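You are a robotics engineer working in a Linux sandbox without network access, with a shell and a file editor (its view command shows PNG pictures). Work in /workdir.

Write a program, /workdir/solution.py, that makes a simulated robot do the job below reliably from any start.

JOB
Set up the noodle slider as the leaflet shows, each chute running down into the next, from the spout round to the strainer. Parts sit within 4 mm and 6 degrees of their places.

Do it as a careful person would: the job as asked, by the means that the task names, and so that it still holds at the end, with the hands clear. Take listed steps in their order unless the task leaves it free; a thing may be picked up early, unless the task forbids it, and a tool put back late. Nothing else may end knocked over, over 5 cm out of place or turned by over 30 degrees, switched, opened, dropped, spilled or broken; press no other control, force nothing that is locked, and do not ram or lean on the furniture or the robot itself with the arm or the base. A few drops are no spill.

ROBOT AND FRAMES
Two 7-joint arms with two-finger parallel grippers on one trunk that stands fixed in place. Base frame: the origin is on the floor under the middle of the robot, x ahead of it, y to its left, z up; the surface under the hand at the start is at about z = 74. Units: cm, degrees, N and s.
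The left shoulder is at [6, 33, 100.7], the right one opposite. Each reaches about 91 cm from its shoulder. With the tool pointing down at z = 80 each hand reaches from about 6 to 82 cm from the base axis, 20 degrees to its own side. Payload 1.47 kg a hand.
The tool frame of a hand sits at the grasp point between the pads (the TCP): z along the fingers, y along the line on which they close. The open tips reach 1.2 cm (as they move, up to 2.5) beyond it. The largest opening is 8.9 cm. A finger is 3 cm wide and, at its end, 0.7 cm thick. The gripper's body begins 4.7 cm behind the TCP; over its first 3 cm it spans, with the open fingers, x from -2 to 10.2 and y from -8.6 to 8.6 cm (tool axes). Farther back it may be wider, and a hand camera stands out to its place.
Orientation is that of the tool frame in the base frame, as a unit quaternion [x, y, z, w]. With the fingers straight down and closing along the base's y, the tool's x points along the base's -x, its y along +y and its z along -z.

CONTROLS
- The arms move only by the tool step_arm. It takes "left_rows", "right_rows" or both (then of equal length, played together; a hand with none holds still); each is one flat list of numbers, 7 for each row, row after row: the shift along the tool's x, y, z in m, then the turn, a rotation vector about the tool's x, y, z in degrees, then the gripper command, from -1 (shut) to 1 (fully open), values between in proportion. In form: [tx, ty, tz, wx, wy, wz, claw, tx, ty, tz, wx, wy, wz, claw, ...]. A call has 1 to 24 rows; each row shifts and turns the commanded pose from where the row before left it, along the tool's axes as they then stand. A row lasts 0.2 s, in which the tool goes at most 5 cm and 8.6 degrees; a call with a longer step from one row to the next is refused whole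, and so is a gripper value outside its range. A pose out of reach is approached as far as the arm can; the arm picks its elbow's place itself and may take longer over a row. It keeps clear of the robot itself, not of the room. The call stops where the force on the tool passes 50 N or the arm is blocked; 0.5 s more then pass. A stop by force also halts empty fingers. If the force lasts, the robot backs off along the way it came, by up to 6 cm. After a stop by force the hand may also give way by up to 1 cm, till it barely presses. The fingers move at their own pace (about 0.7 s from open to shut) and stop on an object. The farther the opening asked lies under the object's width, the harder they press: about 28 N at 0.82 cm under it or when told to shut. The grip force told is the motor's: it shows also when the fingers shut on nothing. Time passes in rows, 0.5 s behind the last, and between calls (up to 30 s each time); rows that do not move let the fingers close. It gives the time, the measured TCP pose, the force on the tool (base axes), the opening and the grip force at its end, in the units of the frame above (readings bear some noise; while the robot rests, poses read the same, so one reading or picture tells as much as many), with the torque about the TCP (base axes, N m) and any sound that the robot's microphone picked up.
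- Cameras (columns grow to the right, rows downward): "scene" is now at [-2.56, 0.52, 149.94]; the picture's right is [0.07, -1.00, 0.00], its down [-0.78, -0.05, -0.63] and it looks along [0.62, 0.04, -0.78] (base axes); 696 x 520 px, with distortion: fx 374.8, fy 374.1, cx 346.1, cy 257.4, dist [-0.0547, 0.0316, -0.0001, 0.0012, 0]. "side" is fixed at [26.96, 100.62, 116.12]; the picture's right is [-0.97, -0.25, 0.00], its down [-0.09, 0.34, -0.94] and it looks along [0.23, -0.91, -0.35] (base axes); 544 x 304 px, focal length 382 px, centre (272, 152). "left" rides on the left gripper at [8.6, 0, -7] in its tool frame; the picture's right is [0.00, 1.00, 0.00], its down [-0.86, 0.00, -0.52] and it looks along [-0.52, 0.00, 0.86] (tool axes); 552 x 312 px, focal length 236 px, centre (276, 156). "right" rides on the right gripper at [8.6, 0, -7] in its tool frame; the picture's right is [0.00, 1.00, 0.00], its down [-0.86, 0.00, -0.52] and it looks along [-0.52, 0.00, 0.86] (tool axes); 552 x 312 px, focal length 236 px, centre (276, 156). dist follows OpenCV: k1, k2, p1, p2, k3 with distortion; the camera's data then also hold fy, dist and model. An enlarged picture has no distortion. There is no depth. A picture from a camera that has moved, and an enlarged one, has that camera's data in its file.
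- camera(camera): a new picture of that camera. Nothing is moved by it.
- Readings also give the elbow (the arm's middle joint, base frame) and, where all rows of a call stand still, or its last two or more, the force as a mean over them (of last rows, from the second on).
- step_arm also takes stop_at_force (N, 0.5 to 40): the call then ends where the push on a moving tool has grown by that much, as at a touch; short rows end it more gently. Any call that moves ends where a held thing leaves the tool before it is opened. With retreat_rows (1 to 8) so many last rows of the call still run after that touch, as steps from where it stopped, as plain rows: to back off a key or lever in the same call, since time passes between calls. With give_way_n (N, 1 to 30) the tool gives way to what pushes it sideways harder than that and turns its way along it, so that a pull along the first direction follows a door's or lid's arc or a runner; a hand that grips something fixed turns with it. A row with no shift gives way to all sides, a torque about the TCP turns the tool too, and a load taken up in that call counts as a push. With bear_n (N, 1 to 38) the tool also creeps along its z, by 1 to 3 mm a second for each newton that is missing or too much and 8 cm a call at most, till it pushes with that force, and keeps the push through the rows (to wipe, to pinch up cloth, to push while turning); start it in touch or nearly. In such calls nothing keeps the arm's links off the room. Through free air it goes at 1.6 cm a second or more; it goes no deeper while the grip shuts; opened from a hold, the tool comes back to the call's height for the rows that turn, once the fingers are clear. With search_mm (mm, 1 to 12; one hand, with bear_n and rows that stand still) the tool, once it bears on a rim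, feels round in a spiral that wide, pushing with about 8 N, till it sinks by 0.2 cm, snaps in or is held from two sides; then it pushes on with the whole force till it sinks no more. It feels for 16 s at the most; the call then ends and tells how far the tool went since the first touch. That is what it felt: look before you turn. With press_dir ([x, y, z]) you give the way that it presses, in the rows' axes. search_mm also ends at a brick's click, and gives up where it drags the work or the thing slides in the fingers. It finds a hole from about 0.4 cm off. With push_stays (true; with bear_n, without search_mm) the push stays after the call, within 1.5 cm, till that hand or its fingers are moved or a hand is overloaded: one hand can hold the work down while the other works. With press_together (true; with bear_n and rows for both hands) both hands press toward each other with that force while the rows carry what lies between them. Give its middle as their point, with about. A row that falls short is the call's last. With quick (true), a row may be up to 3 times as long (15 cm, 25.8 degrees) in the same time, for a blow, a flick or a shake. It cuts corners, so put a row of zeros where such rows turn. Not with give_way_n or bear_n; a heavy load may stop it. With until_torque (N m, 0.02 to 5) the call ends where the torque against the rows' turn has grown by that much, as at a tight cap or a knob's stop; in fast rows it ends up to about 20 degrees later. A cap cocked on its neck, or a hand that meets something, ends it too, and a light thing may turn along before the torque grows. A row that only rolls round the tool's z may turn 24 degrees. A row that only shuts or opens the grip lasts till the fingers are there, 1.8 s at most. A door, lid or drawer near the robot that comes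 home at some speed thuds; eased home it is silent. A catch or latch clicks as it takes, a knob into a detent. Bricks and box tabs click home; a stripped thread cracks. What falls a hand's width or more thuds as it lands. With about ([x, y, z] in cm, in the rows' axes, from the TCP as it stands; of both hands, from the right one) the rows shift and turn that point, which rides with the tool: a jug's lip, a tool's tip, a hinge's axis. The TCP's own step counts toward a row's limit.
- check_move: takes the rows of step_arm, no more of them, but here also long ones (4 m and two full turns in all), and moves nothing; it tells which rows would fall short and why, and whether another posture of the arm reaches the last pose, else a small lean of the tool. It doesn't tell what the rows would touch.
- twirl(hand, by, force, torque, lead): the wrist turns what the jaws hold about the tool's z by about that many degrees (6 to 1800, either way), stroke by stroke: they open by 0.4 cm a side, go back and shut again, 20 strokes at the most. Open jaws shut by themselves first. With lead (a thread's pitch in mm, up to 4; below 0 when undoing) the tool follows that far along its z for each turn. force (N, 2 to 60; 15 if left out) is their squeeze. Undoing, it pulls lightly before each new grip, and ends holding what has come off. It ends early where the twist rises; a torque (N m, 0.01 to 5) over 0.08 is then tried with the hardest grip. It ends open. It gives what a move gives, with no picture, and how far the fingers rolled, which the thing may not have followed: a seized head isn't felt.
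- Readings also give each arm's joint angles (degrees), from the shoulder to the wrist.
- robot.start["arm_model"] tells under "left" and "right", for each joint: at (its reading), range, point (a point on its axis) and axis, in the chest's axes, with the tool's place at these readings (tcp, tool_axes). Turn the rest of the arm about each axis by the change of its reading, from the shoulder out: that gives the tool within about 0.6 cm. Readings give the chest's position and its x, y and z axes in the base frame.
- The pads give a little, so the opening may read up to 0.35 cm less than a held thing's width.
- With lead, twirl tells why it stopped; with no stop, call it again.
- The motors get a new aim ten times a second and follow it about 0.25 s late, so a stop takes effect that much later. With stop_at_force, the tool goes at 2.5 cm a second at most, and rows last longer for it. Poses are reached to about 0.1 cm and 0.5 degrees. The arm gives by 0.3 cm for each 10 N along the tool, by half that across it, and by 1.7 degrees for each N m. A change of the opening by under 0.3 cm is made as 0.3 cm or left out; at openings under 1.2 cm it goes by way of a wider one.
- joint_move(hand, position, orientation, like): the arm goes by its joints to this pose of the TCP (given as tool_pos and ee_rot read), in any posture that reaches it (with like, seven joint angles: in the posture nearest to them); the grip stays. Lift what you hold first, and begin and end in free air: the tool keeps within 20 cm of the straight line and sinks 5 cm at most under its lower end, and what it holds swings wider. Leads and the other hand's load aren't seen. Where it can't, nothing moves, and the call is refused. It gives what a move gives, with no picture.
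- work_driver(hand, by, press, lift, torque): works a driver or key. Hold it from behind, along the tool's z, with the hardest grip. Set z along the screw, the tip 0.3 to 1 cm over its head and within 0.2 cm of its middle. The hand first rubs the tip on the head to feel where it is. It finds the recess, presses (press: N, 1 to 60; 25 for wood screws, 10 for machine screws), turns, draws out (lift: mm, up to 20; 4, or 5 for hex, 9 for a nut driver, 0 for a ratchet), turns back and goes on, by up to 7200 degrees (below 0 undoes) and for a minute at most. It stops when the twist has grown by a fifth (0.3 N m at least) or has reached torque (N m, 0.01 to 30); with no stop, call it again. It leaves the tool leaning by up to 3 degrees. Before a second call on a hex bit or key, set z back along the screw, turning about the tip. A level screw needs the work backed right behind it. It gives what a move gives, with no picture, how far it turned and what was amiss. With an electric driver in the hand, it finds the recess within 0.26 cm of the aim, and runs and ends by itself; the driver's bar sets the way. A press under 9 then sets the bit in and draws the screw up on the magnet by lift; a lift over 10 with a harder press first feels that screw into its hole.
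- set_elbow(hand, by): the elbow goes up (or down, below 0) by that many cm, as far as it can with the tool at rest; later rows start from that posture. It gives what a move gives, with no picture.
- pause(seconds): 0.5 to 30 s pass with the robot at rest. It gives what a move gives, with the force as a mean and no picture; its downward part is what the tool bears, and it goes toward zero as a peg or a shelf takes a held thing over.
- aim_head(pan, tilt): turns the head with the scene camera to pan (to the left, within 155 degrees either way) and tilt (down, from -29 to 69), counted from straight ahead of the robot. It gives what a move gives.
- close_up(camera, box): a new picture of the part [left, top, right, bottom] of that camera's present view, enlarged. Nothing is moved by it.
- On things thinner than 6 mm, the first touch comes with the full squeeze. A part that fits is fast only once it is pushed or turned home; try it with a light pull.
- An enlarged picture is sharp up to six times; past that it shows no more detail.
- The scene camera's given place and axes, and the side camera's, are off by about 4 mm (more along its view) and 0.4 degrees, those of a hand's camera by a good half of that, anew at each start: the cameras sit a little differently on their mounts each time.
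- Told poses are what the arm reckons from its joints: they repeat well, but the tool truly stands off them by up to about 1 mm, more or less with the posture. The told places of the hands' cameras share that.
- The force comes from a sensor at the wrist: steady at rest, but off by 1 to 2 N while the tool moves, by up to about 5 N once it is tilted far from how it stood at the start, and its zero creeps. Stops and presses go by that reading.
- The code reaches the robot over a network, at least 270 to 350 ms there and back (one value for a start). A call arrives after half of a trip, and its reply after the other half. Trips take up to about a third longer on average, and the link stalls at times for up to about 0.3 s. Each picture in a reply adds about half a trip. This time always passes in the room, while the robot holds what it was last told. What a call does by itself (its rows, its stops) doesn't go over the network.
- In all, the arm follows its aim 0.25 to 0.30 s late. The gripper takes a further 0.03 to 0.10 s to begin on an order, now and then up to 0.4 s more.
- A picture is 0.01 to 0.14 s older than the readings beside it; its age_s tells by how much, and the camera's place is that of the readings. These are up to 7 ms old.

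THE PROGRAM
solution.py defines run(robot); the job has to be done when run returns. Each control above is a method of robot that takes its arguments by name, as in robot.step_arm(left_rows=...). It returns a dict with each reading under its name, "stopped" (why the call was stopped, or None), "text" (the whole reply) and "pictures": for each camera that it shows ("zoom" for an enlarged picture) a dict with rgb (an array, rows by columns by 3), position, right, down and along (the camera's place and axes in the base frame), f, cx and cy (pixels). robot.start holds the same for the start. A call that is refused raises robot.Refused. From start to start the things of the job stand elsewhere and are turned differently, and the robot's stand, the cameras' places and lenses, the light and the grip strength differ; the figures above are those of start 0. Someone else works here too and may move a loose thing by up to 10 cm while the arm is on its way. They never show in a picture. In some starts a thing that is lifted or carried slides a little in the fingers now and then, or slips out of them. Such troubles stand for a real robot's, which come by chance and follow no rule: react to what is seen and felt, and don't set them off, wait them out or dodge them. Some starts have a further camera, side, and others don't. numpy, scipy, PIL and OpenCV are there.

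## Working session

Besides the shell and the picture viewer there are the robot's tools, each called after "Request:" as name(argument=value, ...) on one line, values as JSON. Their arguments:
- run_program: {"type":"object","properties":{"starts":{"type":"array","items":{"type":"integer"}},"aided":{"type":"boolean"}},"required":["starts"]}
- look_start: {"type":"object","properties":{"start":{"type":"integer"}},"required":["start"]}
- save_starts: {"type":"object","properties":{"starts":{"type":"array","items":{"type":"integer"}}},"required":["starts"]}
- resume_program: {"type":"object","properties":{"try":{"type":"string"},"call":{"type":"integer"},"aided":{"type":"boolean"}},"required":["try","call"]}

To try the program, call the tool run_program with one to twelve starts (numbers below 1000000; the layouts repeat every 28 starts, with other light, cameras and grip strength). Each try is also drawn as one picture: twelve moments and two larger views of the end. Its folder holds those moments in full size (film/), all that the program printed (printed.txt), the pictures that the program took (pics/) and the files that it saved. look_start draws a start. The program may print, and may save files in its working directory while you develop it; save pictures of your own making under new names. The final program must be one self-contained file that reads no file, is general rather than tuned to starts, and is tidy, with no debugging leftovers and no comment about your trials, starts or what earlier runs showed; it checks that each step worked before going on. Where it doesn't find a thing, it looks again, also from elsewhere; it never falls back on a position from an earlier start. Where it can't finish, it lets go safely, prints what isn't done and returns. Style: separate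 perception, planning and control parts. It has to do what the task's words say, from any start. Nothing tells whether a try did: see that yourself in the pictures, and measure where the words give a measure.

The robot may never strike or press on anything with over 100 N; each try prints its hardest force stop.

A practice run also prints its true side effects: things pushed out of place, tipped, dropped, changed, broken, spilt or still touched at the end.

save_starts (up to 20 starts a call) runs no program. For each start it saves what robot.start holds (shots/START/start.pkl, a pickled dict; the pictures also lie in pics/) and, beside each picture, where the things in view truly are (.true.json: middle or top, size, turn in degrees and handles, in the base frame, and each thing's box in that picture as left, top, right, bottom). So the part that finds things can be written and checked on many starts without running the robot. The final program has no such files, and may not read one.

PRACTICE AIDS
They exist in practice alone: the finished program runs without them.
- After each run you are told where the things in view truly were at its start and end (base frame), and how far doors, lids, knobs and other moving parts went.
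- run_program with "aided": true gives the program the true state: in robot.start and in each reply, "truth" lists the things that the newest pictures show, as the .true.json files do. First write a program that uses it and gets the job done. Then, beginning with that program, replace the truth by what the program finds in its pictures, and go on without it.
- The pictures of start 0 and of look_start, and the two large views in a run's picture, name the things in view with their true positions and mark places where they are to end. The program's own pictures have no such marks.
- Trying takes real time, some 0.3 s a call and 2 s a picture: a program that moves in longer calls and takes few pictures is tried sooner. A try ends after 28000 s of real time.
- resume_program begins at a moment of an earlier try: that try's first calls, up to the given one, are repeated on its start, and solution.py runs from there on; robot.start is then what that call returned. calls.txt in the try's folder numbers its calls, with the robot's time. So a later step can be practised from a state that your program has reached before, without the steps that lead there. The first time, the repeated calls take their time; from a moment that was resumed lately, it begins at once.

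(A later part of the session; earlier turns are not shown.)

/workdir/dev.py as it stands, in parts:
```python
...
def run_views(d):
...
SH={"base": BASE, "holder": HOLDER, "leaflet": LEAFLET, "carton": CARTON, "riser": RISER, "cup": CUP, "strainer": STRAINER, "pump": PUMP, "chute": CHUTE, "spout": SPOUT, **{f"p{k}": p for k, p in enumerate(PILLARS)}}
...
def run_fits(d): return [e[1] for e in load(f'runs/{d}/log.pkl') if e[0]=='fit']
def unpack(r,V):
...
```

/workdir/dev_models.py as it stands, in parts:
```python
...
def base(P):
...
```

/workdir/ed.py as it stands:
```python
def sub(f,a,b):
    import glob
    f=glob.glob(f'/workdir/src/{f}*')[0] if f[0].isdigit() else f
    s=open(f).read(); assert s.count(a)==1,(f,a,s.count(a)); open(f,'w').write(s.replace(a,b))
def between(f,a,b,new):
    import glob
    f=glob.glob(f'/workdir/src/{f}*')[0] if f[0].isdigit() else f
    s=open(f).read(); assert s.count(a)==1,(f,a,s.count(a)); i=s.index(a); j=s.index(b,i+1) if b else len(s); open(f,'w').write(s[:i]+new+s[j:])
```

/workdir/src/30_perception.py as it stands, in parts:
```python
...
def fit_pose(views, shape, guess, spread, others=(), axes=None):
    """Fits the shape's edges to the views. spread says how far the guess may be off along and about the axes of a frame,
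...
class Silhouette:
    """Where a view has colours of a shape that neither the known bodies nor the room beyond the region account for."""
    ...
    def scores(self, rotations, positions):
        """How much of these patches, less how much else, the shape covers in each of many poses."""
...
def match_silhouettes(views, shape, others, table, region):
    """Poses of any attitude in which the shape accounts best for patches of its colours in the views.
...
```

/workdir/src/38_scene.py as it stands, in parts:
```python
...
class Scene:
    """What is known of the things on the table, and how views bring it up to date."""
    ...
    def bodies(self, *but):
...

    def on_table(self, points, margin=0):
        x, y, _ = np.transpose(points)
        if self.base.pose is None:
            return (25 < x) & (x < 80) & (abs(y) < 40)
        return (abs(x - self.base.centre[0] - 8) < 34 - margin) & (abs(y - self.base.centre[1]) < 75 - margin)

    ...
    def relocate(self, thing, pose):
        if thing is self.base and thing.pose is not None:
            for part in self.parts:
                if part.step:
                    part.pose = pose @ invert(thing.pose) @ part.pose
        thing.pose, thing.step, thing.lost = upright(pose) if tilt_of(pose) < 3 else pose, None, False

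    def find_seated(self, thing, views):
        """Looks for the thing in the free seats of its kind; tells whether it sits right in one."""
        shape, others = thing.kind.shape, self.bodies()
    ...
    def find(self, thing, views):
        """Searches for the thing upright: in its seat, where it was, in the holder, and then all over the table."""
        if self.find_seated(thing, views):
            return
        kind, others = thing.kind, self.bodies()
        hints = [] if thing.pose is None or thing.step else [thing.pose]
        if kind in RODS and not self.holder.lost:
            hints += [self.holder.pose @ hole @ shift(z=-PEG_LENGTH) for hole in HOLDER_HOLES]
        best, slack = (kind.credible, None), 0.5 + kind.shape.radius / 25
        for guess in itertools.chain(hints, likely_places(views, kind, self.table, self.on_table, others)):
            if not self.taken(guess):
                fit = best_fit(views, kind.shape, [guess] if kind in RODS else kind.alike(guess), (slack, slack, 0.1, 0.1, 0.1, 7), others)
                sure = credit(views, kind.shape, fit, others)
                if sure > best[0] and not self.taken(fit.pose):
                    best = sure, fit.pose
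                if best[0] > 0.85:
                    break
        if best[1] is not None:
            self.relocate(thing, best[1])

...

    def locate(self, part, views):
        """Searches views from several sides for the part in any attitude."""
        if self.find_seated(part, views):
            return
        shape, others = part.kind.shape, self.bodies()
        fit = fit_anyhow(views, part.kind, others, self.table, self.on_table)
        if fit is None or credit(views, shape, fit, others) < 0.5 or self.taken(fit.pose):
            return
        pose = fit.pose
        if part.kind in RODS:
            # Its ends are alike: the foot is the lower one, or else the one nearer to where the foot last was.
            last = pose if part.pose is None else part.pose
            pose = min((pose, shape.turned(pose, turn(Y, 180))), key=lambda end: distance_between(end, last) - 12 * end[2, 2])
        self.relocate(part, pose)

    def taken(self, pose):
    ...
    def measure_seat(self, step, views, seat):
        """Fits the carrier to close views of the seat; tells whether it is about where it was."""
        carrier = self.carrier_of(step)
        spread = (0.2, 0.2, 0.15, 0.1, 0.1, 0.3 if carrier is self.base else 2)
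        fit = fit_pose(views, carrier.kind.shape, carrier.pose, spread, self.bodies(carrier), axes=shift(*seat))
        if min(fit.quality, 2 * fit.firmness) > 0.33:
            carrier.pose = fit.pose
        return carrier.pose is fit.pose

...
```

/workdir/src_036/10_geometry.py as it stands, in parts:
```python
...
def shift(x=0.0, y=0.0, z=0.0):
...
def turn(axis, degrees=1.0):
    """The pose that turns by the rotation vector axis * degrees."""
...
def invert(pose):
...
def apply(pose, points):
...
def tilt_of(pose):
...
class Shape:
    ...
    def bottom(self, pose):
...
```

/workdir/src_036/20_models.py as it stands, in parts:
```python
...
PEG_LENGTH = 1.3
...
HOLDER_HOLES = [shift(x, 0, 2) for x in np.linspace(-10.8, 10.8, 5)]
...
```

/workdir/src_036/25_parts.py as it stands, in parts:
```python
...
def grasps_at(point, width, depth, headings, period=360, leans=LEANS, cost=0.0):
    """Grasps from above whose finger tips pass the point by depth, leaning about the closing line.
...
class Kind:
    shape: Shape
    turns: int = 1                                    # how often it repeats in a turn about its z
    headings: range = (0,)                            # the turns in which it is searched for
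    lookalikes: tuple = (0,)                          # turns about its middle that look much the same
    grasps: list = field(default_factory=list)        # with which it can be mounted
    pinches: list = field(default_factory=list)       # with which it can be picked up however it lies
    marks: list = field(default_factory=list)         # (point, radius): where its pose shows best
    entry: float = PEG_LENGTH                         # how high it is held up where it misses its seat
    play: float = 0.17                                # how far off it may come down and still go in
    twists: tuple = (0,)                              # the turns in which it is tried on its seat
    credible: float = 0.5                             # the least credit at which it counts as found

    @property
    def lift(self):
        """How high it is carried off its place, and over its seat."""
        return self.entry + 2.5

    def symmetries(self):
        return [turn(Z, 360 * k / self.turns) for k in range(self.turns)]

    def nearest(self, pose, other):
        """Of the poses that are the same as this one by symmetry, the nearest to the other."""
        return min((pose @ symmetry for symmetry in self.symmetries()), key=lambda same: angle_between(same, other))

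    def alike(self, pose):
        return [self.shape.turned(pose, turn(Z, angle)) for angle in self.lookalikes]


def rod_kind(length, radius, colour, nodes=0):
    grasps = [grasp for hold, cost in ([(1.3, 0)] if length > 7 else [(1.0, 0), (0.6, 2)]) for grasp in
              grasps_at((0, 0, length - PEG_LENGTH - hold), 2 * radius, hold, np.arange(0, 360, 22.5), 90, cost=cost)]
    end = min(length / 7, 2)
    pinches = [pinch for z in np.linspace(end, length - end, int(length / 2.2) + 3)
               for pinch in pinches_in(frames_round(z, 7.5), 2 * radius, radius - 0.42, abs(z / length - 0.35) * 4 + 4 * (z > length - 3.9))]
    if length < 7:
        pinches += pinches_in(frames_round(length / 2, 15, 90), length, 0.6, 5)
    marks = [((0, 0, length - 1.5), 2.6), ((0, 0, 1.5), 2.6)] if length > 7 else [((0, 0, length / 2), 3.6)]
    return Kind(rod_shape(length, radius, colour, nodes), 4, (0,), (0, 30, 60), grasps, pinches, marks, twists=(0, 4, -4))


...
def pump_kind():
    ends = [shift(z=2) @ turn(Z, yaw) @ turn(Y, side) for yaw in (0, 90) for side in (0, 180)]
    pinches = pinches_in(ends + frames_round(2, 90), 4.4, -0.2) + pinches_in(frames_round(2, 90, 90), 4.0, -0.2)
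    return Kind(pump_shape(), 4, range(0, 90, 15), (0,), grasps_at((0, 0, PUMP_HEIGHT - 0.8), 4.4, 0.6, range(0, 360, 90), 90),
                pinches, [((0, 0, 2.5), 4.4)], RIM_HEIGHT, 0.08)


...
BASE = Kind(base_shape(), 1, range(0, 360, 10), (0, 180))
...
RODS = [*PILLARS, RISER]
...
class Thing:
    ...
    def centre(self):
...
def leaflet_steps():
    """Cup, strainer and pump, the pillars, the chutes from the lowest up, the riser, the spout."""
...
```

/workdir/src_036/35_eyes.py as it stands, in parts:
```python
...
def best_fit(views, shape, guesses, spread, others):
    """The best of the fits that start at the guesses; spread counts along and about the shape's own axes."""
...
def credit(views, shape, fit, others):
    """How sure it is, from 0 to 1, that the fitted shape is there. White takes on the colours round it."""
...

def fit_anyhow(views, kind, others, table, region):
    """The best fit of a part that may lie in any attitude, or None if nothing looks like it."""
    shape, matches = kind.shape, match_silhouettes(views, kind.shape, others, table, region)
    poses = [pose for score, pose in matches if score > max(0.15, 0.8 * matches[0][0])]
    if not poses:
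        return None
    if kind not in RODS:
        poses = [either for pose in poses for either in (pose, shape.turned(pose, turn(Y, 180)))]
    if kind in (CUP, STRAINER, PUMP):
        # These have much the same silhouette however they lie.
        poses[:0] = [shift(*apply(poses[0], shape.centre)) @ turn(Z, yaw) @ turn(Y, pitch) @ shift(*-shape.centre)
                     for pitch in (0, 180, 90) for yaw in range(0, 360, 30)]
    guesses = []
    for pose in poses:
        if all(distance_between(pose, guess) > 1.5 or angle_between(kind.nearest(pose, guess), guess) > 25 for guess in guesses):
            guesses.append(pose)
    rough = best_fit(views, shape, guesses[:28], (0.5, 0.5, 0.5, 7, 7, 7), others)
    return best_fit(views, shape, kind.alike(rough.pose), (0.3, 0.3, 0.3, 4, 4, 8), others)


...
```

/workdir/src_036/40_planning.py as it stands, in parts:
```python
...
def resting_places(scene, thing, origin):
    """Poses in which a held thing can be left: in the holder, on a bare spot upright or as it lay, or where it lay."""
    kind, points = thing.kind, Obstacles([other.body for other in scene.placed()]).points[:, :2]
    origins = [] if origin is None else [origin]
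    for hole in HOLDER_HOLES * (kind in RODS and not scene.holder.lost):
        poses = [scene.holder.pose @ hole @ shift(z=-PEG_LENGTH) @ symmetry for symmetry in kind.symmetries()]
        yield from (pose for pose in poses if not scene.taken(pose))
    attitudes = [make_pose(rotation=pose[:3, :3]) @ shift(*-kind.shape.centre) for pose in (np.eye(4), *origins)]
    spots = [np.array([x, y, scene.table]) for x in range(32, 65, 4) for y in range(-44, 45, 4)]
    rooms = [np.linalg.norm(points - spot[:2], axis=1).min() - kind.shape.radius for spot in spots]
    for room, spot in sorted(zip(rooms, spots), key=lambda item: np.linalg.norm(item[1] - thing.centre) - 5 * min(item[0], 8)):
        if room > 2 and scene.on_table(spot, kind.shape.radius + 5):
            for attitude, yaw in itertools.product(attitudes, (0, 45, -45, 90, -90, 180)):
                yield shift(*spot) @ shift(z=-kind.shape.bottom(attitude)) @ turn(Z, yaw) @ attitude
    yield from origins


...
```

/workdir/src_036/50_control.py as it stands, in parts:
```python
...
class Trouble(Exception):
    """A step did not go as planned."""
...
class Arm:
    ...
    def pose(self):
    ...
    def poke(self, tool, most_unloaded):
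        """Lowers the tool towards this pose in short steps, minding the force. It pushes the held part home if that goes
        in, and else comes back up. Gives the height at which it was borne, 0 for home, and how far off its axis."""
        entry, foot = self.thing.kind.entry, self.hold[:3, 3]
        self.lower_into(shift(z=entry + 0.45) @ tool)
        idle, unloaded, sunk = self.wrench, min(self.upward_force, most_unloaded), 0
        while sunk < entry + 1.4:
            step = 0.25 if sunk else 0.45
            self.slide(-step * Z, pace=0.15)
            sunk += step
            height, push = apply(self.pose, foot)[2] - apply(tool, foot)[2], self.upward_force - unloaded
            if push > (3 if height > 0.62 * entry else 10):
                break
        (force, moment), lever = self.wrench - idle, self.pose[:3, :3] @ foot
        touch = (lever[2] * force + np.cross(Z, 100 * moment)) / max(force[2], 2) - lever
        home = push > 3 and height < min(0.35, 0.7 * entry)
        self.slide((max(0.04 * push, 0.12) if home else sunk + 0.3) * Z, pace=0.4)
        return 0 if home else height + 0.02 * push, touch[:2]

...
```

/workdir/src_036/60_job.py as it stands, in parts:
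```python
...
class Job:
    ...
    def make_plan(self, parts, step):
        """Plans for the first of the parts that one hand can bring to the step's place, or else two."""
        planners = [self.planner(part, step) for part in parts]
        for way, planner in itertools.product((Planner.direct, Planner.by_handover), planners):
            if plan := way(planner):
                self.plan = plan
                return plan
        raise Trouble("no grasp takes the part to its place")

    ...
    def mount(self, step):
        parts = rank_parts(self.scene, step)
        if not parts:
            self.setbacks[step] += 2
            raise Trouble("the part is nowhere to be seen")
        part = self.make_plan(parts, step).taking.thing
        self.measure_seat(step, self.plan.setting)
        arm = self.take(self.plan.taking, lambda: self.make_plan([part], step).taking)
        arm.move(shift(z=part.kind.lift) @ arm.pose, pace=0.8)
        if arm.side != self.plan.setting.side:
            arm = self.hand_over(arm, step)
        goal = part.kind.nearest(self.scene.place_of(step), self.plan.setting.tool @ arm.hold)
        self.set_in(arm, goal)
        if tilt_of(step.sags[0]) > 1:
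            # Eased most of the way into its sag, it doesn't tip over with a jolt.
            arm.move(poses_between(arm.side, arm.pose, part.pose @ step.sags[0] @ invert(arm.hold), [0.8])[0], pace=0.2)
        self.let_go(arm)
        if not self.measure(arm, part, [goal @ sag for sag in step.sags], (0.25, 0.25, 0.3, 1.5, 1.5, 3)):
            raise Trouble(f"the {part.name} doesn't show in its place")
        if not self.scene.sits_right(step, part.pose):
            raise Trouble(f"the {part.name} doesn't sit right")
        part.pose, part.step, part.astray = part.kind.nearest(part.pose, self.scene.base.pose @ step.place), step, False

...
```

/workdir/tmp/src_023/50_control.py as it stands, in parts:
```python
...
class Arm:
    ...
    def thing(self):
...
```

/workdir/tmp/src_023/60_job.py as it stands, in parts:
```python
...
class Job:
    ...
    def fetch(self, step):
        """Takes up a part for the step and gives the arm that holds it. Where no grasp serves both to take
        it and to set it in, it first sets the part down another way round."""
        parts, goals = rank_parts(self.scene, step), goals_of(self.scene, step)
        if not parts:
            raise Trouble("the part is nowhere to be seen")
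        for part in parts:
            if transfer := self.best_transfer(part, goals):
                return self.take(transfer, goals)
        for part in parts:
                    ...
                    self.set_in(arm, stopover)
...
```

```bash
cd /workdir && cat > tmp/e2.py <<'EOF'
from ed import *
sub('38','if min(fit.quality, 2 * fit.firmness) > 0.33:','if min(fit.quality, 2 * fit.firmness) > 0.25:')
sub('38','''        """Searches for the thing upright: in its seat, where it was, in the holder, and then all over the table."""
        if self.find_seated(thing, views):''','''        """Searches for the thing upright: in the seat that it had, where it was, in the holder, and then all over the table."""
        if thing.step and self.find_seated(thing, views):''')
sub('38','''        hints = [] if thing.pose is None or thing.step else [thing.pose]
        if kind in RODS and not self.holder.lost:
            hints += [self.holder.pose @ hole @ shift(z=-PEG_LENGTH) for hole in HOLDER_HOLES]
''','''        hints = self.holder_seats(kind) + ([] if thing.pose is None or thing.step else [thing.pose])
''')
sub('38','''    def on_table(self''','''    def holder_seats(self, kind):
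        """The poses in which a part of this kind may stand in the holder."""
        return [self.holder.pose @ hole @ shift(z=-PEG_LENGTH) for hole in HOLDER_HOLES if kind in RODS and not self.holder.lost]

    def on_table(self''')
sub('38','in the seat that it had, where it was, in the holder, and then','in the seat that it had, in the holder, where it was, and then')
sub('38','''                if part.step:
                    part.pose = pose @ invert(thing.pose) @ part.pose
''','''                if part.step:
                    part.pose = pose @ invert(thing.pose) @ part.pose
        if thing is self.holder:
            for part in self.parts:
                part.lost |= part.kind in RODS and not (part.step or part.astray)
''')
sub('40','''    for hole in HOLDER_HOLES * (kind in RODS and not scene.holder.lost):
        poses = [scene.holder.pose @ hole @ shift(z=-PEG_LENGTH) @ symmetry for symmetry in kind.symmetries()]
        yield from (pose for pose in poses if not scene.taken(pose))
''','''    yield from (seat @ symmetry for seat in scene.holder_seats(kind) if not scene.taken(seat) for symmetry in kind.symmetries())
''')
sub('25','''    twists: tuple = (0,) ''','''    nudge: float = 3.0                                # the push with which it is tried on its seat,
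    twists: tuple = (0,) ''')
sub('25','# the turns in which it is tried on its seat','# and the turns in which it is tried')
sub('25','marks, twists=(0, 4, -4))','marks, nudge=8, twists=(0, 4, -4))')
sub('25','RIM_HEIGHT, 0.08)','RIM_HEIGHT, 0.08, twists=(0, 1, -1))')
sub('50','if push > (3 if height > 0.62 * entry else 10):','if push > (self.thing.kind.nudge if height > 0.62 * entry else 10):')
sub('60','''        raise Trouble("no grasp takes the part to its place")''','''        for part in parts:
            part.lost = True
        raise Trouble("no grasp takes the part to its place")''')
sub('60','''            raise Trouble(f"the {part.name} doesn't sit right")''','''            part.lost = part.astray = True
            raise Trouble(f"the {part.name} doesn't sit right")''')
EOF
./py tmp/e2.py; cat tmp/loc.py; cat t5.py | head -40
```

```text
from dev import *
import sys
from collections import OrderedDict
for d in sys.argv[1:]:
    try: V=run_views(d); F=run_fits(d)
    except Exception as e: print(d,'no log'); continue
    groups=OrderedDict()
    for r in F:
        if r['stage']=='locate': groups.setdefault(tuple(r['views']),[]).append(r)
    for vs,rs in groups.items():
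        r=rs[-1]; views,S,o=unpack(r,V); kind=SH[r['shape']]
        reg=lambda p: (abs(p[:,0]-60)<40)&(abs(p[:,1])<75)
        t=time.time(); fit=fit_anyhow(views,kind,o,74.0,reg); t=time.time()-t
        old=max([x for x in rs if 'credit' in x] or rs,key=lambda x:x.get('credit',0))
        print(d,vs,r['shape'],'old c%.2f s%.2f tilt %.0f'%(old.get('credit',-1),old['support'],tilt_of(old['pose'])),apply(old['pose'],S.centre),
              '| new',fit and ('c%.2f s%.2f tilt %.0f'%(credit(views,S,fit,o),fit.support,tilt_of(fit.pose)),apply(fit.pose,S.centre)),'%.1fs'%t)
from dev import *
import sys
def true_scene(st):
    sc=Scene(leaflet_steps())
    for t in true_things(st):
        m=next(x for x in sc.fixtures+sc.parts if x.kind is t.kind and x.pose is None); m.pose,m.lost=t.pose,False
    c=sc.fixtures[1]; c.pose,c.lost=shift(sc.base.pose[0,3]+33.4,-54.9,74)@turn(Z,88),False
    return sc
def fakejob(sc):
    j=Job.__new__(Job); j.scene=sc; j.failed=[]; j.plan=None; return j
def slant(T): return 180-tilt_of(T)
if __name__=='__main__':
  for st in map(int,sys.argv[1:]):
    sc=true_scene(st); job=fakejob(sc); line=[]; t0=time.time()
    for step in sc.steps:
        parts=rank_parts(sc,step); job.plan=None
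        if not parts:
            p=next(x for x in sc.parts if x.kind is step.kind and x.step is None); p.pose,p.step,p.lost=sc.base.pose@step.place,step,False; line.append('-'); continue
        try: pl=job.make_plan(parts,step)
        except Trouble: line.append('NONE'); p=parts[0]; p.pose,p.step=sc.base.pose@step.place,step; continue
        tk,se=pl.taking,pl.setting; o='left' if se.side=='right' else 'right'; ob=Obstacles([t.body for t in sc.placed()]+limb_bodies(o,PARKING[o])+hand_bodies(PARKING[o],8),74)
        seat=apply(sc.place_of(step),(0,0,step.kind.entry/2)); car=sc.carrier_of(step); cs=apply(car.pose,car.kind.shape.corners); lm=cs[np.linalg.norm(cs-seat,axis=1)<3.8]
        gl=plan_glances(se.side,se.above,1.5,lm,ob,[t.body for t in sc.placed() if np.linalg.norm(t.centre-seat)<22])
        r=len(gl)==2 and plan_route(se.side,PARKING[se.side],gl[0],Load(1.5),ob) and plan_route(se.side,gl[0],gl[1],Load(1.5),ob) and plan_route(tk.side,gl[1] if tk.side==se.side else PARKING[tk.side],tk.tool@shift(z=-HOVER),Load(tk.room[1]),ob)
        line.append('%s%s%.1f/%.0f%s%s'%(tk.side[0],'' if tk.side==se.side else '>',pl.cost,slant(se.tool),'' if tk.room[1]-tk.grasp.width>2 else 'n','' if r else 'NOROUTE%d'%len(gl)))
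        tk.thing.pose,tk.thing.step=sc.base.pose@step.place,step
    print(st,*line,'t%.0f'%(time.time()-t0),flush=True)
```

```bash
cd /workdir && cat > tmp/loc.py <<'EOF'
from dev import *
import sys
from collections import OrderedDict
for d in sys.argv[1:]:
    try: V=run_views(d); F=run_fits(d)
    except Exception as e: print(d,'no log'); continue
    groups=OrderedDict()
    for r in F:
        if r['stage']=='locate': groups.setdefault(tuple(r['views']),[]).append(r)
    for vs,rs in groups.items():
        r=rs[-1]; views,S,o=unpack(r,V); kind=SH[r['shape']]
        sc=Scene(leaflet_steps()); sc.base.pose=[p for s,p in o if s is BASE.shape][0]
        t=time.time(); fit=fit_anyhow(views,kind,o,74.0,sc.on_table); t=time.time()-t
        old=max([x for x in rs if 'credit' in x] or rs,key=lambda x:x.get('credit',0))
        print(d[4:],vs,r['shape'],'old c%.2f tilt %.0f'%(old.get('credit',-1),tilt_of(old['pose'])),apply(old['pose'],S.centre).round(0),
              '| new',fit and ('c%.2f tilt %.0f'%(credit(views,S,fit,o),tilt_of(fit.pose)),apply(fit.pose,S.centre).round(1).tolist()),'%.0fs'%t,flush=True)
EOF
(OMP_NUM_THREADS=1 ./py tmp/loc.py 036_start34 > tmp/l1.txt & OMP_NUM_THREADS=1 ./py tmp/loc.py 036_start30 036_start31 036_start35 036_start36 035_start3 035_start5 035_start7 035_start10 035_start12 035_start13 > tmp/l2.txt; wait); cat tmp/l1.txt tmp/l2.txt
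```

```text
start34 (71, 72, 73) p0 old c0.96 tilt 179 [37. 24. 77.] | new ('c0.96 tilt 179', [36.9, 24.3, 76.7]) 2s
start34 (107, 108, 109) p0 old c0.86 tilt 0 [39. -5. 78.] | new ('c0.85 tilt 179', [39.1, -5.3, 77.6]) 2s
start34 (130, 131, 132) p3 old c0.92 tilt 0 [57. 35. 84.] | new ('c0.93 tilt 180', [57.1, 35.3, 84.2]) 3s
start34 (297,) riser old c0.17 tilt 104 [92. 54. 90.] | new None 0s
start34 (298, 299, 300) riser old c0.30 tilt 74 [80. 53. 87.] | new None 1s
start34 (301, 302, 303) riser old c0.28 tilt 80 [84. 55. 82.] | new None 1s
start34 (304, 305, 306) riser old c0.00 tilt 86 [86. 47. 77.] | new None 1s
start34 (307, 308, 309) riser old c0.49 tilt 108 [92. 58. 78.] | new None 1s
start34 (310, 311, 312) riser old c0.19 tilt 0 [39. 11. 89.] | new None 1s
start34 (313, 314, 315) riser old c0.00 tilt 0 [39. 10. 89.] | new None 1s
start34 (316, 317, 318) riser old c0.08 tilt 0 [39. 11. 89.] | new None 1s
start34 (319, 320, 321) riser old c0.00 tilt 0 [39. 11. 89.] | new None 1s
start34 (322, 323, 324) riser old c0.28 tilt 78 [ 20. -36.  85.] | new None 1s
start34 (325, 326, 327) riser old c0.27 tilt 111 [ 47. -73.  78.] | new None 1s
start34 (328, 329, 330) riser old c0.29 tilt 73 [ 24. -74.  77.] | new None 1s
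start34 (339,) riser old c0.16 tilt 79 [92. 53. 88.] | new None 0s
start34 (340, 341, 342) riser old c0.32 tilt 93 [81. 48. 86.] | new None 1s
start34 (343, 344, 345) riser old c0.29 tilt 105 [84. 53. 83.] | new None 1s
start34 (346, 347, 348) riser old c0.40 tilt 100 [90. 45. 76.] | new None 1s
start34 (349, 350, 351) riser old c0.64 tilt 81 [92. 64. 75.] | new None 1s
start30 (92, 93, 94) p3 old c0.81 tilt 90 [51.  9. 77.] | new ('c0.82 tilt 90', [51.0, 9.4, 77.1]) 3s
start31 (56, 57, 58) pump old c0.43 tilt 28 [19. 22. 83.] | new ('c0.97 tilt 90', [39.5, 32.4, 76.1]) 3s
start31 (59, 60, 61) pump old c0.42 tilt 95 [19.  2. 81.] | new ('c0.99 tilt 90', [39.5, 32.4, 76.1]) 3s
start31 (62, 63, 64) pump old c0.00 tilt 0 [39.  6. 78.] | new None 1s
start31 (65, 66, 67) pump old c0.32 tilt 102 [19. 37. 84.] | new ('c0.97 tilt 89', [39.4, 32.3, 76.1]) 3s
start31 (68, 69, 70) pump old c0.71 tilt 91 [38. 32. 76.] | new ('c0.71 tilt 91', [38.2, 31.7, 76.2]) 2s
start31 (248, 249, 250) chute old c0.98 tilt 7 [ 54. -26.  77.] | new ('c0.98 tilt 7', [53.6, -25.9, 76.6]) 3s
start35 (42, 43, 44) cup old c0.84 tilt 1 [51. 11. 79.] | new ('c0.84 tilt 1', [51.1, 10.7, 78.5]) 3s
start13 (59, 60, 61) pump old c0.83 tilt 0 [49.  1. 78.] | new ('c0.86 tilt 0', [49.0, 0.7, 77.9]) 3s
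```

```bash
cd /workdir && cat > tmp/w.py <<'EOF'
from dev import *
d='036_start34'; V=run_views(d); F=run_fits(d)
for ns in ([298,299,300],[301,302,303],[340,341,342],[343,344,345]):
    r=[r for r in F if r['views']==ns][-1]
    vs,S,o=unpack(r,V)
    sc=Scene(leaflet_steps()); sc.base.pose=[p for s,p in o if s is BASE.shape][0]
    m=match_silhouettes(vs,S,o,74,sc.on_table)
    for s,p in m[:2]: print('%.2f'%s,apply(p,S.centre),tilt_of(p))
    g=shift(53.7,45.6,74.7)@turn(Z,19)
    f=fit_pose(vs,S,g,(0.5,0.5,0.3,5,5,10),o,g)
    sil=[Silhouette(v,S,o,74,sc.on_table) for v in vs]
    print('true',apply(f.pose,S.centre),tilt_of(f.pose),'c %.2f'%credit(vs,S,f,o),[s.scores(f.pose[None,:3,:3].astype(np.float32),f.pose[None,:3,3]) for s in sil])
EOF
./py tmp/w.py
```

```text
0.01 [87.31 50.76 80.63] 76.03467103927923
0.01 [70.55 12.15 79.47] 118.43268022842456
true [52.4  45.36 84.99] 7.183983812487086 c 0.97 [array([-0.26], dtype=float32), array([-0.09], dtype=float32), array([0.15], dtype=float32)]
0.01 [87.28 54.85 80.36] 99.60408723073655
0.01 [87.16 54.31 80.39] 99.80330140220488
true [52.42 45.35 84.95] 6.938150338765701 c 0.74 [array([-0.24], dtype=float32), array([-0.16], dtype=float32), array([-0.06], dtype=float32)]
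0.01 [87.19 53.75 81.09] 96.64731984264272
0.01 [87.14 49.6  80.79] 85.1135077399972
true [52.39 45.38 84.99] 7.198965202628128 c 0.97 [array([-0.24], dtype=float32), array([-0.1], dtype=float32), array([0.17], dtype=float32)]
0.02 [87.28 54.35 80.15] 82.05053549626889
0.01 [86.96 53.41 80.36] 96.00336510237359
true [52.41 45.33 85.05] 6.895387355223268 c 0.76 [array([-0.24], dtype=float32), array([-0.15], dtype=float32), array([-0.07], dtype=float32)]
```

```bash
cd /workdir && cat > tmp/e3.py <<'EOF'
from ed import *
sub('35','''def fit_anyhow(views, kind, others, table, region):
    """The best fit of a part that may lie in any attitude, or None if nothing looks like it."""''','''def rough_poses(views, kind, others, table, region):
    """The likeliest pose of a part that may lie in any attitude, unless nothing looks like it."""''')
sub('35','''    if not poses:
        return None
    if kind not in RODS:''','''    if not poses:
        return []
    if kind not in RODS:''')
sub('35','''    rough = best_fit(views, shape, guesses[:28], (0.5, 0.5, 0.5, 7, 7, 7), others)
    return best_fit(views, shape, kind.alike(rough.pose), (0.3, 0.3, 0.3, 4, 4, 8), others)
''','''    return [best_fit(views, shape, guesses[:28], (0.5, 0.5, 0.5, 7, 7, 7), others).pose]
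''')
between('38','    def locate(self','        if part.kind in RODS:\n            # Its ends','''    def locate(self, part, views):
        """Searches views from several sides for the part: in its seat, leaning where it may stand, and in any attitude."""
        if self.find_seated(part, views):
            return
        kind, shape, others = part.kind, part.kind.shape, self.bodies()
        guesses = [fit_pose(views, shape, hint, (0.4, 0.4, 0.3, 5, 5, 10), others, hint).pose for hint in self.hints(part)]
        guesses += rough_poses(views, kind, others, self.table, self.on_table)
        fits = [best_fit(views, shape, kind.alike(guess), (0.3, 0.3, 0.3, 4, 4, 8), others) for guess in guesses]
        sure, pose = max(((credit(views, shape, fit, others), fit.pose) for fit in fits if not self.taken(fit.pose)),
                         key=itemgetter(0), default=(0, None))
        if sure < 0.5:
            return
''')
sub('38','''        if part.kind in RODS:
            # Its ends''','''        if kind in RODS:
            # Its ends''')
sub('38','''        hints = self.holder_seats(kind) + ([] if thing.pose is None or thing.step else [thing.pose])
''','')
sub('38','itertools.chain(hints, likely','itertools.chain(self.hints(thing), likely')
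between('38','    def holder_seats(self','    def on_table(self','''    def holder_seats(self, kind):
        """The poses in which a part of this kind may stand in a free hole of the holder."""
        if kind not in RODS or self.holder.lost:
            return []
        seats = [self.holder.pose @ hole @ shift(z=-PEG_LENGTH) for hole in HOLDER_HOLES]
        return [seat for seat in seats if not self.taken(seat)]

    def hints(self, thing):
        """Where to look first for a lost thing."""
        return self.holder_seats(thing.kind) + ([] if thing.pose is None or thing.step else [thing.pose])

''')
sub('40','for seat in scene.holder_seats(kind) if not scene.taken(seat) for symmetry','for seat in scene.holder_seats(kind) for symmetry')
EOF
./py tmp/e3.py
cat > tmp/loc.py <<'EOF'
from dev import *
import sys
from collections import OrderedDict
for d in sys.argv[1:]:
    try: V=run_views(d); F=run_fits(d)
    except Exception as e: print(d,'no log'); continue
    groups=OrderedDict()
    for r in F:
        if r['stage']=='locate': groups.setdefault(tuple(r['views']),[]).append(r)
    for vs,rs in groups.items():
        r=rs[-1]; views,S,o=unpack(r,V); kind=SH[r['shape']]
        sc=Scene(leaflet_steps())
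        for s,p in o:
            t=next(t for t in sc.fixtures+sc.parts if t.kind.shape is s and t.pose is None); t.pose,t.lost=p,False
        part=next(t for t in sc.parts if t.kind is kind and t.pose is None)
        prev=[x for x in F[:next(i for i,x in enumerate(F) if x is rs[0])] if x['shape']==r['shape'] and x['stage'] in('measure','measure_hold')]
        if prev: part.pose=prev[-1]['pose']; part.pose=shift(z=min(0,74.7-S.bottom(part.pose)))@part.pose
        sc.find_seated=lambda *a: False
        t=time.time(); sc.locate(part,views); t=time.time()-t
        old=max([x for x in rs if 'credit' in x] or rs,key=lambda x:x.get('credit',0))
        print(d[4:],vs,r['shape'],'old c%.2f tilt %.0f'%(old.get('credit',-1),tilt_of(old['pose'])),apply(old['pose'],S.centre).round(0),
              '| new',None if part.lost else ('tilt %.0f'%tilt_of(part.pose),part.centre.round(1).tolist()),'%.0fs'%t,flush=True)
EOF
(OMP_NUM_THREADS=1 ./py tmp/loc.py 036_start34 > tmp/l1.txt & OMP_NUM_THREADS=1 ./py tmp/loc.py 036_start30 036_start31 036_start35 036_start36 035_start13 $(cd runs; ls -d 029_* 028_* 027_* 026_* 2>/dev/null) > tmp/l2.txt; wait); cat tmp/l1.txt tmp/l2.txt
```

```text
start34 (71, 72, 73) p0 old c0.96 tilt 179 [37. 24. 77.] | new ('tilt 0', [36.9, 24.3, 76.7]) 2s
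start34 (107, 108, 109) p0 old c0.86 tilt 0 [39. -5. 78.] | new ('tilt 0', [39.1, -5.4, 77.6]) 2s
start34 (130, 131, 132) p3 old c0.92 tilt 0 [57. 35. 84.] | new ('tilt 0', [57.1, 35.3, 84.2]) 6s
start34 (297,) riser old c0.17 tilt 104 [92. 54. 90.] | new None 0s
start34 (298, 299, 300) riser old c0.30 tilt 74 [80. 53. 87.] | new ('tilt 7', [52.4, 45.4, 85.0]) 3s
start34 (301, 302, 303) riser old c0.28 tilt 80 [84. 55. 82.] | new ('tilt 7', [52.4, 45.4, 84.9]) 3s
start34 (304, 305, 306) riser old c0.00 tilt 86 [86. 47. 77.] | new ('tilt 7', [52.4, 45.4, 85.0]) 3s
start34 (307, 308, 309) riser old c0.49 tilt 108 [92. 58. 78.] | new ('tilt 7', [52.4, 45.5, 84.8]) 3s
start34 (310, 311, 312) riser old c0.19 tilt 0 [39. 11. 89.] | new ('tilt 7', [52.5, 45.8, 85.0]) 2s
start34 (313, 314, 315) riser old c0.00 tilt 0 [39. 10. 89.] | new None 2s
start34 (316, 317, 318) riser old c0.08 tilt 0 [39. 11. 89.] | new None 2s
start34 (319, 320, 321) riser old c0.00 tilt 0 [39. 11. 89.] | new None 1s
start34 (322, 323, 324) riser old c0.28 tilt 78 [ 20. -36.  85.] | new None 1s
start34 (325, 326, 327) riser old c0.27 tilt 111 [ 47. -73.  78.] | new None 1s
start34 (328, 329, 330) riser old c0.29 tilt 73 [ 24. -74.  77.] | new None 1s
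start34 (339,) riser old c0.16 tilt 79 [92. 53. 88.] | new None 0s
start34 (340, 341, 342) riser old c0.32 tilt 93 [81. 48. 86.] | new ('tilt 7', [52.4, 45.4, 85.0]) 3s
start34 (343, 344, 345) riser old c0.29 tilt 105 [84. 53. 83.] | new ('tilt 7', [52.4, 45.3, 85.1]) 3s
start34 (346, 347, 348) riser old c0.40 tilt 100 [90. 45. 76.] | new ('tilt 7', [52.4, 45.4, 84.9]) 2s
start34 (349, 350, 351) riser old c0.64 tilt 81 [92. 64. 75.] | new ('tilt 7', [52.4, 45.5, 85.0]) 3s
start30 (92, 93, 94) p3 old c0.81 tilt 90 [51.  9. 77.] | new ('tilt 90', [51.0, 9.4, 77.1]) 4s
start31 (56, 57, 58) pump old c0.43 tilt 28 [19. 22. 83.] | new ('tilt 90', [39.5, 32.4, 76.1]) 3s
start31 (59, 60, 61) pump old c0.42 tilt 95 [19.  2. 81.] | new ('tilt 90', [39.5, 32.4, 76.1]) 4s
start31 (62, 63, 64) pump old c0.00 tilt 0 [39.  6. 78.] | new None 1s
start31 (65, 66, 67) pump old c0.32 tilt 102 [19. 37. 84.] | new ('tilt 89', [39.4, 32.3, 76.1]) 3s
start31 (68, 69, 70) pump old c0.71 tilt 91 [38. 32. 76.] | new ('tilt 91', [38.2, 31.7, 76.2]) 3s
start31 (248, 249, 250) chute old c0.98 tilt 7 [ 54. -26.  77.] | new ('tilt 7', [53.6, -25.9, 76.6]) 3s
start35 (42, 43, 44) cup old c0.84 tilt 1 [51. 11. 79.] | new ('tilt 0', [51.1, 10.7, 78.5]) 3s
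start13 (59, 60, 61) pump old c0.83 tilt 0 [49.  1. 78.] | new ('tilt 0', [49.0, 0.8, 77.9]) 3s
026_start0 no log
027_start0 no log
028_start0 no log
start2 (120, 121, 122) p1 old c0.84 tilt 90 [48. -3. 77.] | new ('tilt 90', [48.2, -3.5, 77.2]) 2s
start4 (198, 199, 200) chute old c0.95 tilt 78 [ 43. -25.  76.] | new ('tilt 78', [43.5, -24.5, 75.8]) 2s
start7 (32, 33, 34) cup old c0.57 tilt 95 [42. 46. 77.] | new ('tilt 0', [42.3, 46.2, 76.7]) 3s
start7 (50, 51, 52) cup old c0.57 tilt 95 [42. 47. 77.] | new ('tilt 0', [42.3, 46.2, 76.6]) 3s
start7 (65, 66, 67) cup old c0.51 tilt 96 [42. 47. 77.] | new ('tilt 0', [42.5, 46.3, 76.7]) 3s
start7 (80, 81, 82) cup old c0.58 tilt 95 [42. 44. 77.] | new ('tilt 0', [41.9, 44.6, 76.7]) 2s
start7 (122, 123, 124) cup old c0.94 tilt 86 [36. 28. 76.] | new ('tilt 86', [35.6, 27.6, 76.3]) 2s
start8 (120, 121, 122) p1 old c0.86 tilt 90 [57. -4. 77.] | new ('tilt 90', [57.3, -4.1, 77.2]) 3s
start9 (226, 227, 228) spout old c0.98 tilt 1 [39. 12. 76.] | new ('tilt 0', [38.7, 12.0, 76.0]) 2s
```

```bash
cd /workdir && (OMP_NUM_THREADS=1 python t5.py 0 1 2 3 4 5 6 > tmp/p1.txt & OMP_NUM_THREADS=1 python t5.py 7 8 9 10 11 12 13 > tmp/p2.txt; wait); cat tmp/p1.txt tmp/p2.txt; cat > tmp/e4.py <<'EOF'
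from ed import *
between('25','def rod_kind(','    end = min(length / 7, 2)','''def rod_kind(length, radius, colour, nodes=0):
    """Grasps square to the pegs are best: fingers that slip onto a peg twist the rod, and what it stands in, till they are."""
    holds, skews = [(1.3, 0)] if length > 7 else [(1.0, 0), (0.6, 2)], [(0, 0), (22.5, 1), (45, 4), (67.5, 1)]
    grasps = [grasp for (hold, cost), (skew, extra) in itertools.product(holds, skews) for grasp in
              grasps_at((0, 0, length - PEG_LENGTH - hold), 2 * radius, hold, np.arange(skew, 360, 90), 90, cost=cost + extra)]
''')
EOF
./py tmp/e4.py;  (OMP_NUM_THREADS=1 python t5.py 0 1 2 3 4 5 6 > tmp/p1.txt & OMP_NUM_THREADS=1 python t5.py 7 8 9 10 11 12 13 > tmp/p2.txt; wait); echo; cat tmp/p1.txt tmp/p2.txt
```

```text
0 l0.0/0 l2.3/0 l2.1/0 l1.1/0 l0.0/0 l0.0/0 l1.3/12 l0.8/0 r0.3/0 r0.3/0 r0.3/0 l0.0/0 l3.2/0 t14
1 l0.0/0 r2.3/0 l1.9/0 l2.2/12 l0.0/0 r0.1/0 l1.4/12 r2.6/12 l0.8/12 r0.3/0 r0.2/0 l0.0/0 l3.8/0 t15
2 l0.5/12 l2.5/0 l1.9/0 l1.2/0 l0.0/0 l0.0/0 l1.2/12 r1.6/0n r0.9/0 r0.0/0 r0.6/0 l0.0/0 l3.5/0 t14
3 r0.5/12 r2.3/0 l2.0/0 r1.2/0 l0.0/0 l0.0/0 l1.4/12 l0.0/0 r0.5/0 r1.2/0n r0.2/0 l0.0/0 l3.3/0 t14
4 l0.0/0 l2.6/0 l2.1/0 l1.2/0 l0.0/0 l0.0/0 l1.2/12 l0.2/0 r0.2/0 r1.8/0n r0.3/0 l0.0/0 r3.0/0 t11
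5 l0.0/0 l2.3/0 r2.0/0 l1.2/0 l0.0/0 l0.0/0 l1.3/12 r0.4/0 r1.2/0n r1.6/0n r0.5/0 l0.0/0 l3.7/0 t13
6 r0.0/0 r2.9/12 r2.4/12 l1.4/0 l0.0/0 l0.0/0 l1.2/12 r0.4/0 r0.2/0 r1.3/0n l0.8/12 l0.0/0 l3.3/0 t13
7 l0.1/0 l2.3/0 r1.9/0 l1.1/0 l0.0/0 l0.0/0 l1.4/12 l0.8/12 r0.2/0 r0.3/0 r0.9/0 l0.0/0 r4.2/24 t13
8 l0.1/0 l2.3/0 l1.9/0 r1.1/0 l0.0/0 l0.0/0 l1.5/12 r0.0/0 r0.2/0 l0.0/0 r0.4/0 l0.0/0 l4.6/0n t13
9 l0.1/0 l2.5/0 l1.9/0 l2.2/0 l0.0/0 l0.5/12 l1.4/12 r0.3/0 r0.2/0 r0.7/12 r0.3/0 l0.0/0 l3.1/0 t11
10 l0.0/0 r2.3/0 l2.6/0 r1.2/0 l0.0/0 l0.0/0 l1.3/12 l2.0/12n r1.6/0 r1.9/0n r0.3/0 l0.0/0 r3.0/0 t15
11 l0.1/0 l3.0/12 l2.0/0 l1.1/0 l0.5/12 l1.2/12 l2.2/24 r1.1/0 r0.2/0 r0.3/0 r0.2/0 l0.5/0 l3.0/0 t9
12 l0.0/0 l2.3/0 r1.9/0 l1.4/0 l0.1/0 r0.5/12 l2.4/24 r0.6/0 r0.6/0 r0.1/0 r0.4/0 l0.0/0 l3.0/0 t11
13 l0.0/0 l2.3/0 l2.0/0 r1.2/0 l0.1/0 r1.0/24 l2.3/24 r0.6/0 r0.5/0 r0.5/0 r0.3/0 l0.2/0 l3.6/0 t11

0 l0.0/0 l2.3/0 l2.1/0 l1.1/0 l0.0/0 l0.0/0 l2.2/24 l0.8/0 r0.3/0 r0.3/0 r0.3/0 l0.0/0 l3.2/0 t12
1 l0.0/0 r2.3/0 l1.9/0 l2.3/12 l0.0/0 r0.1/0 l2.2/24 r2.6/12 l0.8/12 r0.3/0 r0.2/0 l0.0/0 l3.8/0 t14
2 l0.5/12 l2.5/0 l1.9/0 l1.2/0 l0.0/0 l0.0/0 l2.3/24 r1.6/0n r0.9/0 r0.0/0 r0.6/0 l0.0/0 l3.5/0 t13
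3 r0.5/12 r2.3/0 l2.0/0 r1.2/0 l0.0/0 l0.0/0 l2.2/24 l0.0/0 r0.5/0 r1.2/0n r0.2/0 l0.0/0 l3.3/0 t12
4 l0.0/0 l2.6/0 l2.1/0 l1.2/0 l0.0/0 l0.0/0 l1.9/12 l0.2/0 r0.2/0 r1.8/0n r0.3/0 l0.0/0 r3.0/0 t11
5 l0.0/0 l2.3/0 r2.0/0 l1.2/0 l0.0/0 l0.0/0 l2.3/24 r0.4/0 r1.2/0n r1.6/0n r0.5/0 l0.0/0 l3.7/0 t12
6 r0.0/0 r2.9/12 r2.4/12 l1.4/0 l0.0/0 l0.0/0 l2.1/12 r0.4/0 r0.2/0 r1.3/0n l0.8/12 l0.0/0 l3.3/0 t13
7 l0.1/0 l2.3/0 r1.9/0 l1.1/0 l0.0/0 l0.0/0 l2.1/12 l0.8/12 r0.2/0 r0.3/0 r0.9/0 l0.0/0 r4.2/24 t12
8 l0.1/0 l2.3/0 l1.9/0 r1.1/0 l0.0/0 l0.0/0 l1.9/12 r0.0/0 r0.2/0 l0.0/0 r0.4/0 l0.0/0 l4.6/0n t13
9 l0.1/0 l2.5/0 l1.9/0 l2.8/12 l0.0/0 l0.5/12 l2.4/24 r0.3/0 r0.2/0 r0.7/12 r0.3/0 l0.0/0 l3.1/0 t11
10 l0.0/0 r2.3/0 l2.6/0 r1.2/0 l0.0/0 l0.0/0 l2.2/24 l2.0/12n r1.6/0 r1.9/0n r0.3/0 l0.0/0 r3.0/0 t14
11 l0.1/0 l3.0/12 l2.0/0 l1.1/0 l0.5/12 l1.3/24 l2.7/24 r1.1/0 r0.2/0 r0.3/0 r0.2/0 l0.5/0 l3.0/0 t10
12 l0.0/0 l2.3/0 r1.9/0 l1.4/0 l0.1/0 r0.5/12 l2.6/24 r0.6/0 r0.6/0 r0.1/0 r0.4/0 l0.0/0 l3.0/0 t11
13 l0.0/0 l2.3/0 l2.0/0 r1.2/0 l0.1/0 r1.1/24 l2.6/24 r0.6/0 r0.5/0 r0.5/0 r0.3/0 l0.2/0 l3.6/0 t12
```

```bash
cd /workdir && cat build.sh && wc -l src/*.py && ls runs | tail -15
```

```text
#!/bin/bash
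cd /workdir; cat src/*.py > solution.py; for f in "$@"; do cat $f >> solution.py; done; python -c "import solution" && wc -l solution.py
    20 src/00_head.py
   181 src/10_geometry.py
   138 src/20_models.py
   176 src/25_parts.py
   355 src/30_perception.py
   146 src/35_eyes.py
   190 src/38_scene.py
   460 src/40_planning.py
   187 src/50_control.py
   373 src/60_job.py
  2226 total
035_start3
035_start5
035_start7
036_start28
036_start29
036_start30
036_start31
036_start32
036_start33
036_start34
036_start35
036_start36
036_start37
036_start38
036_start39
```

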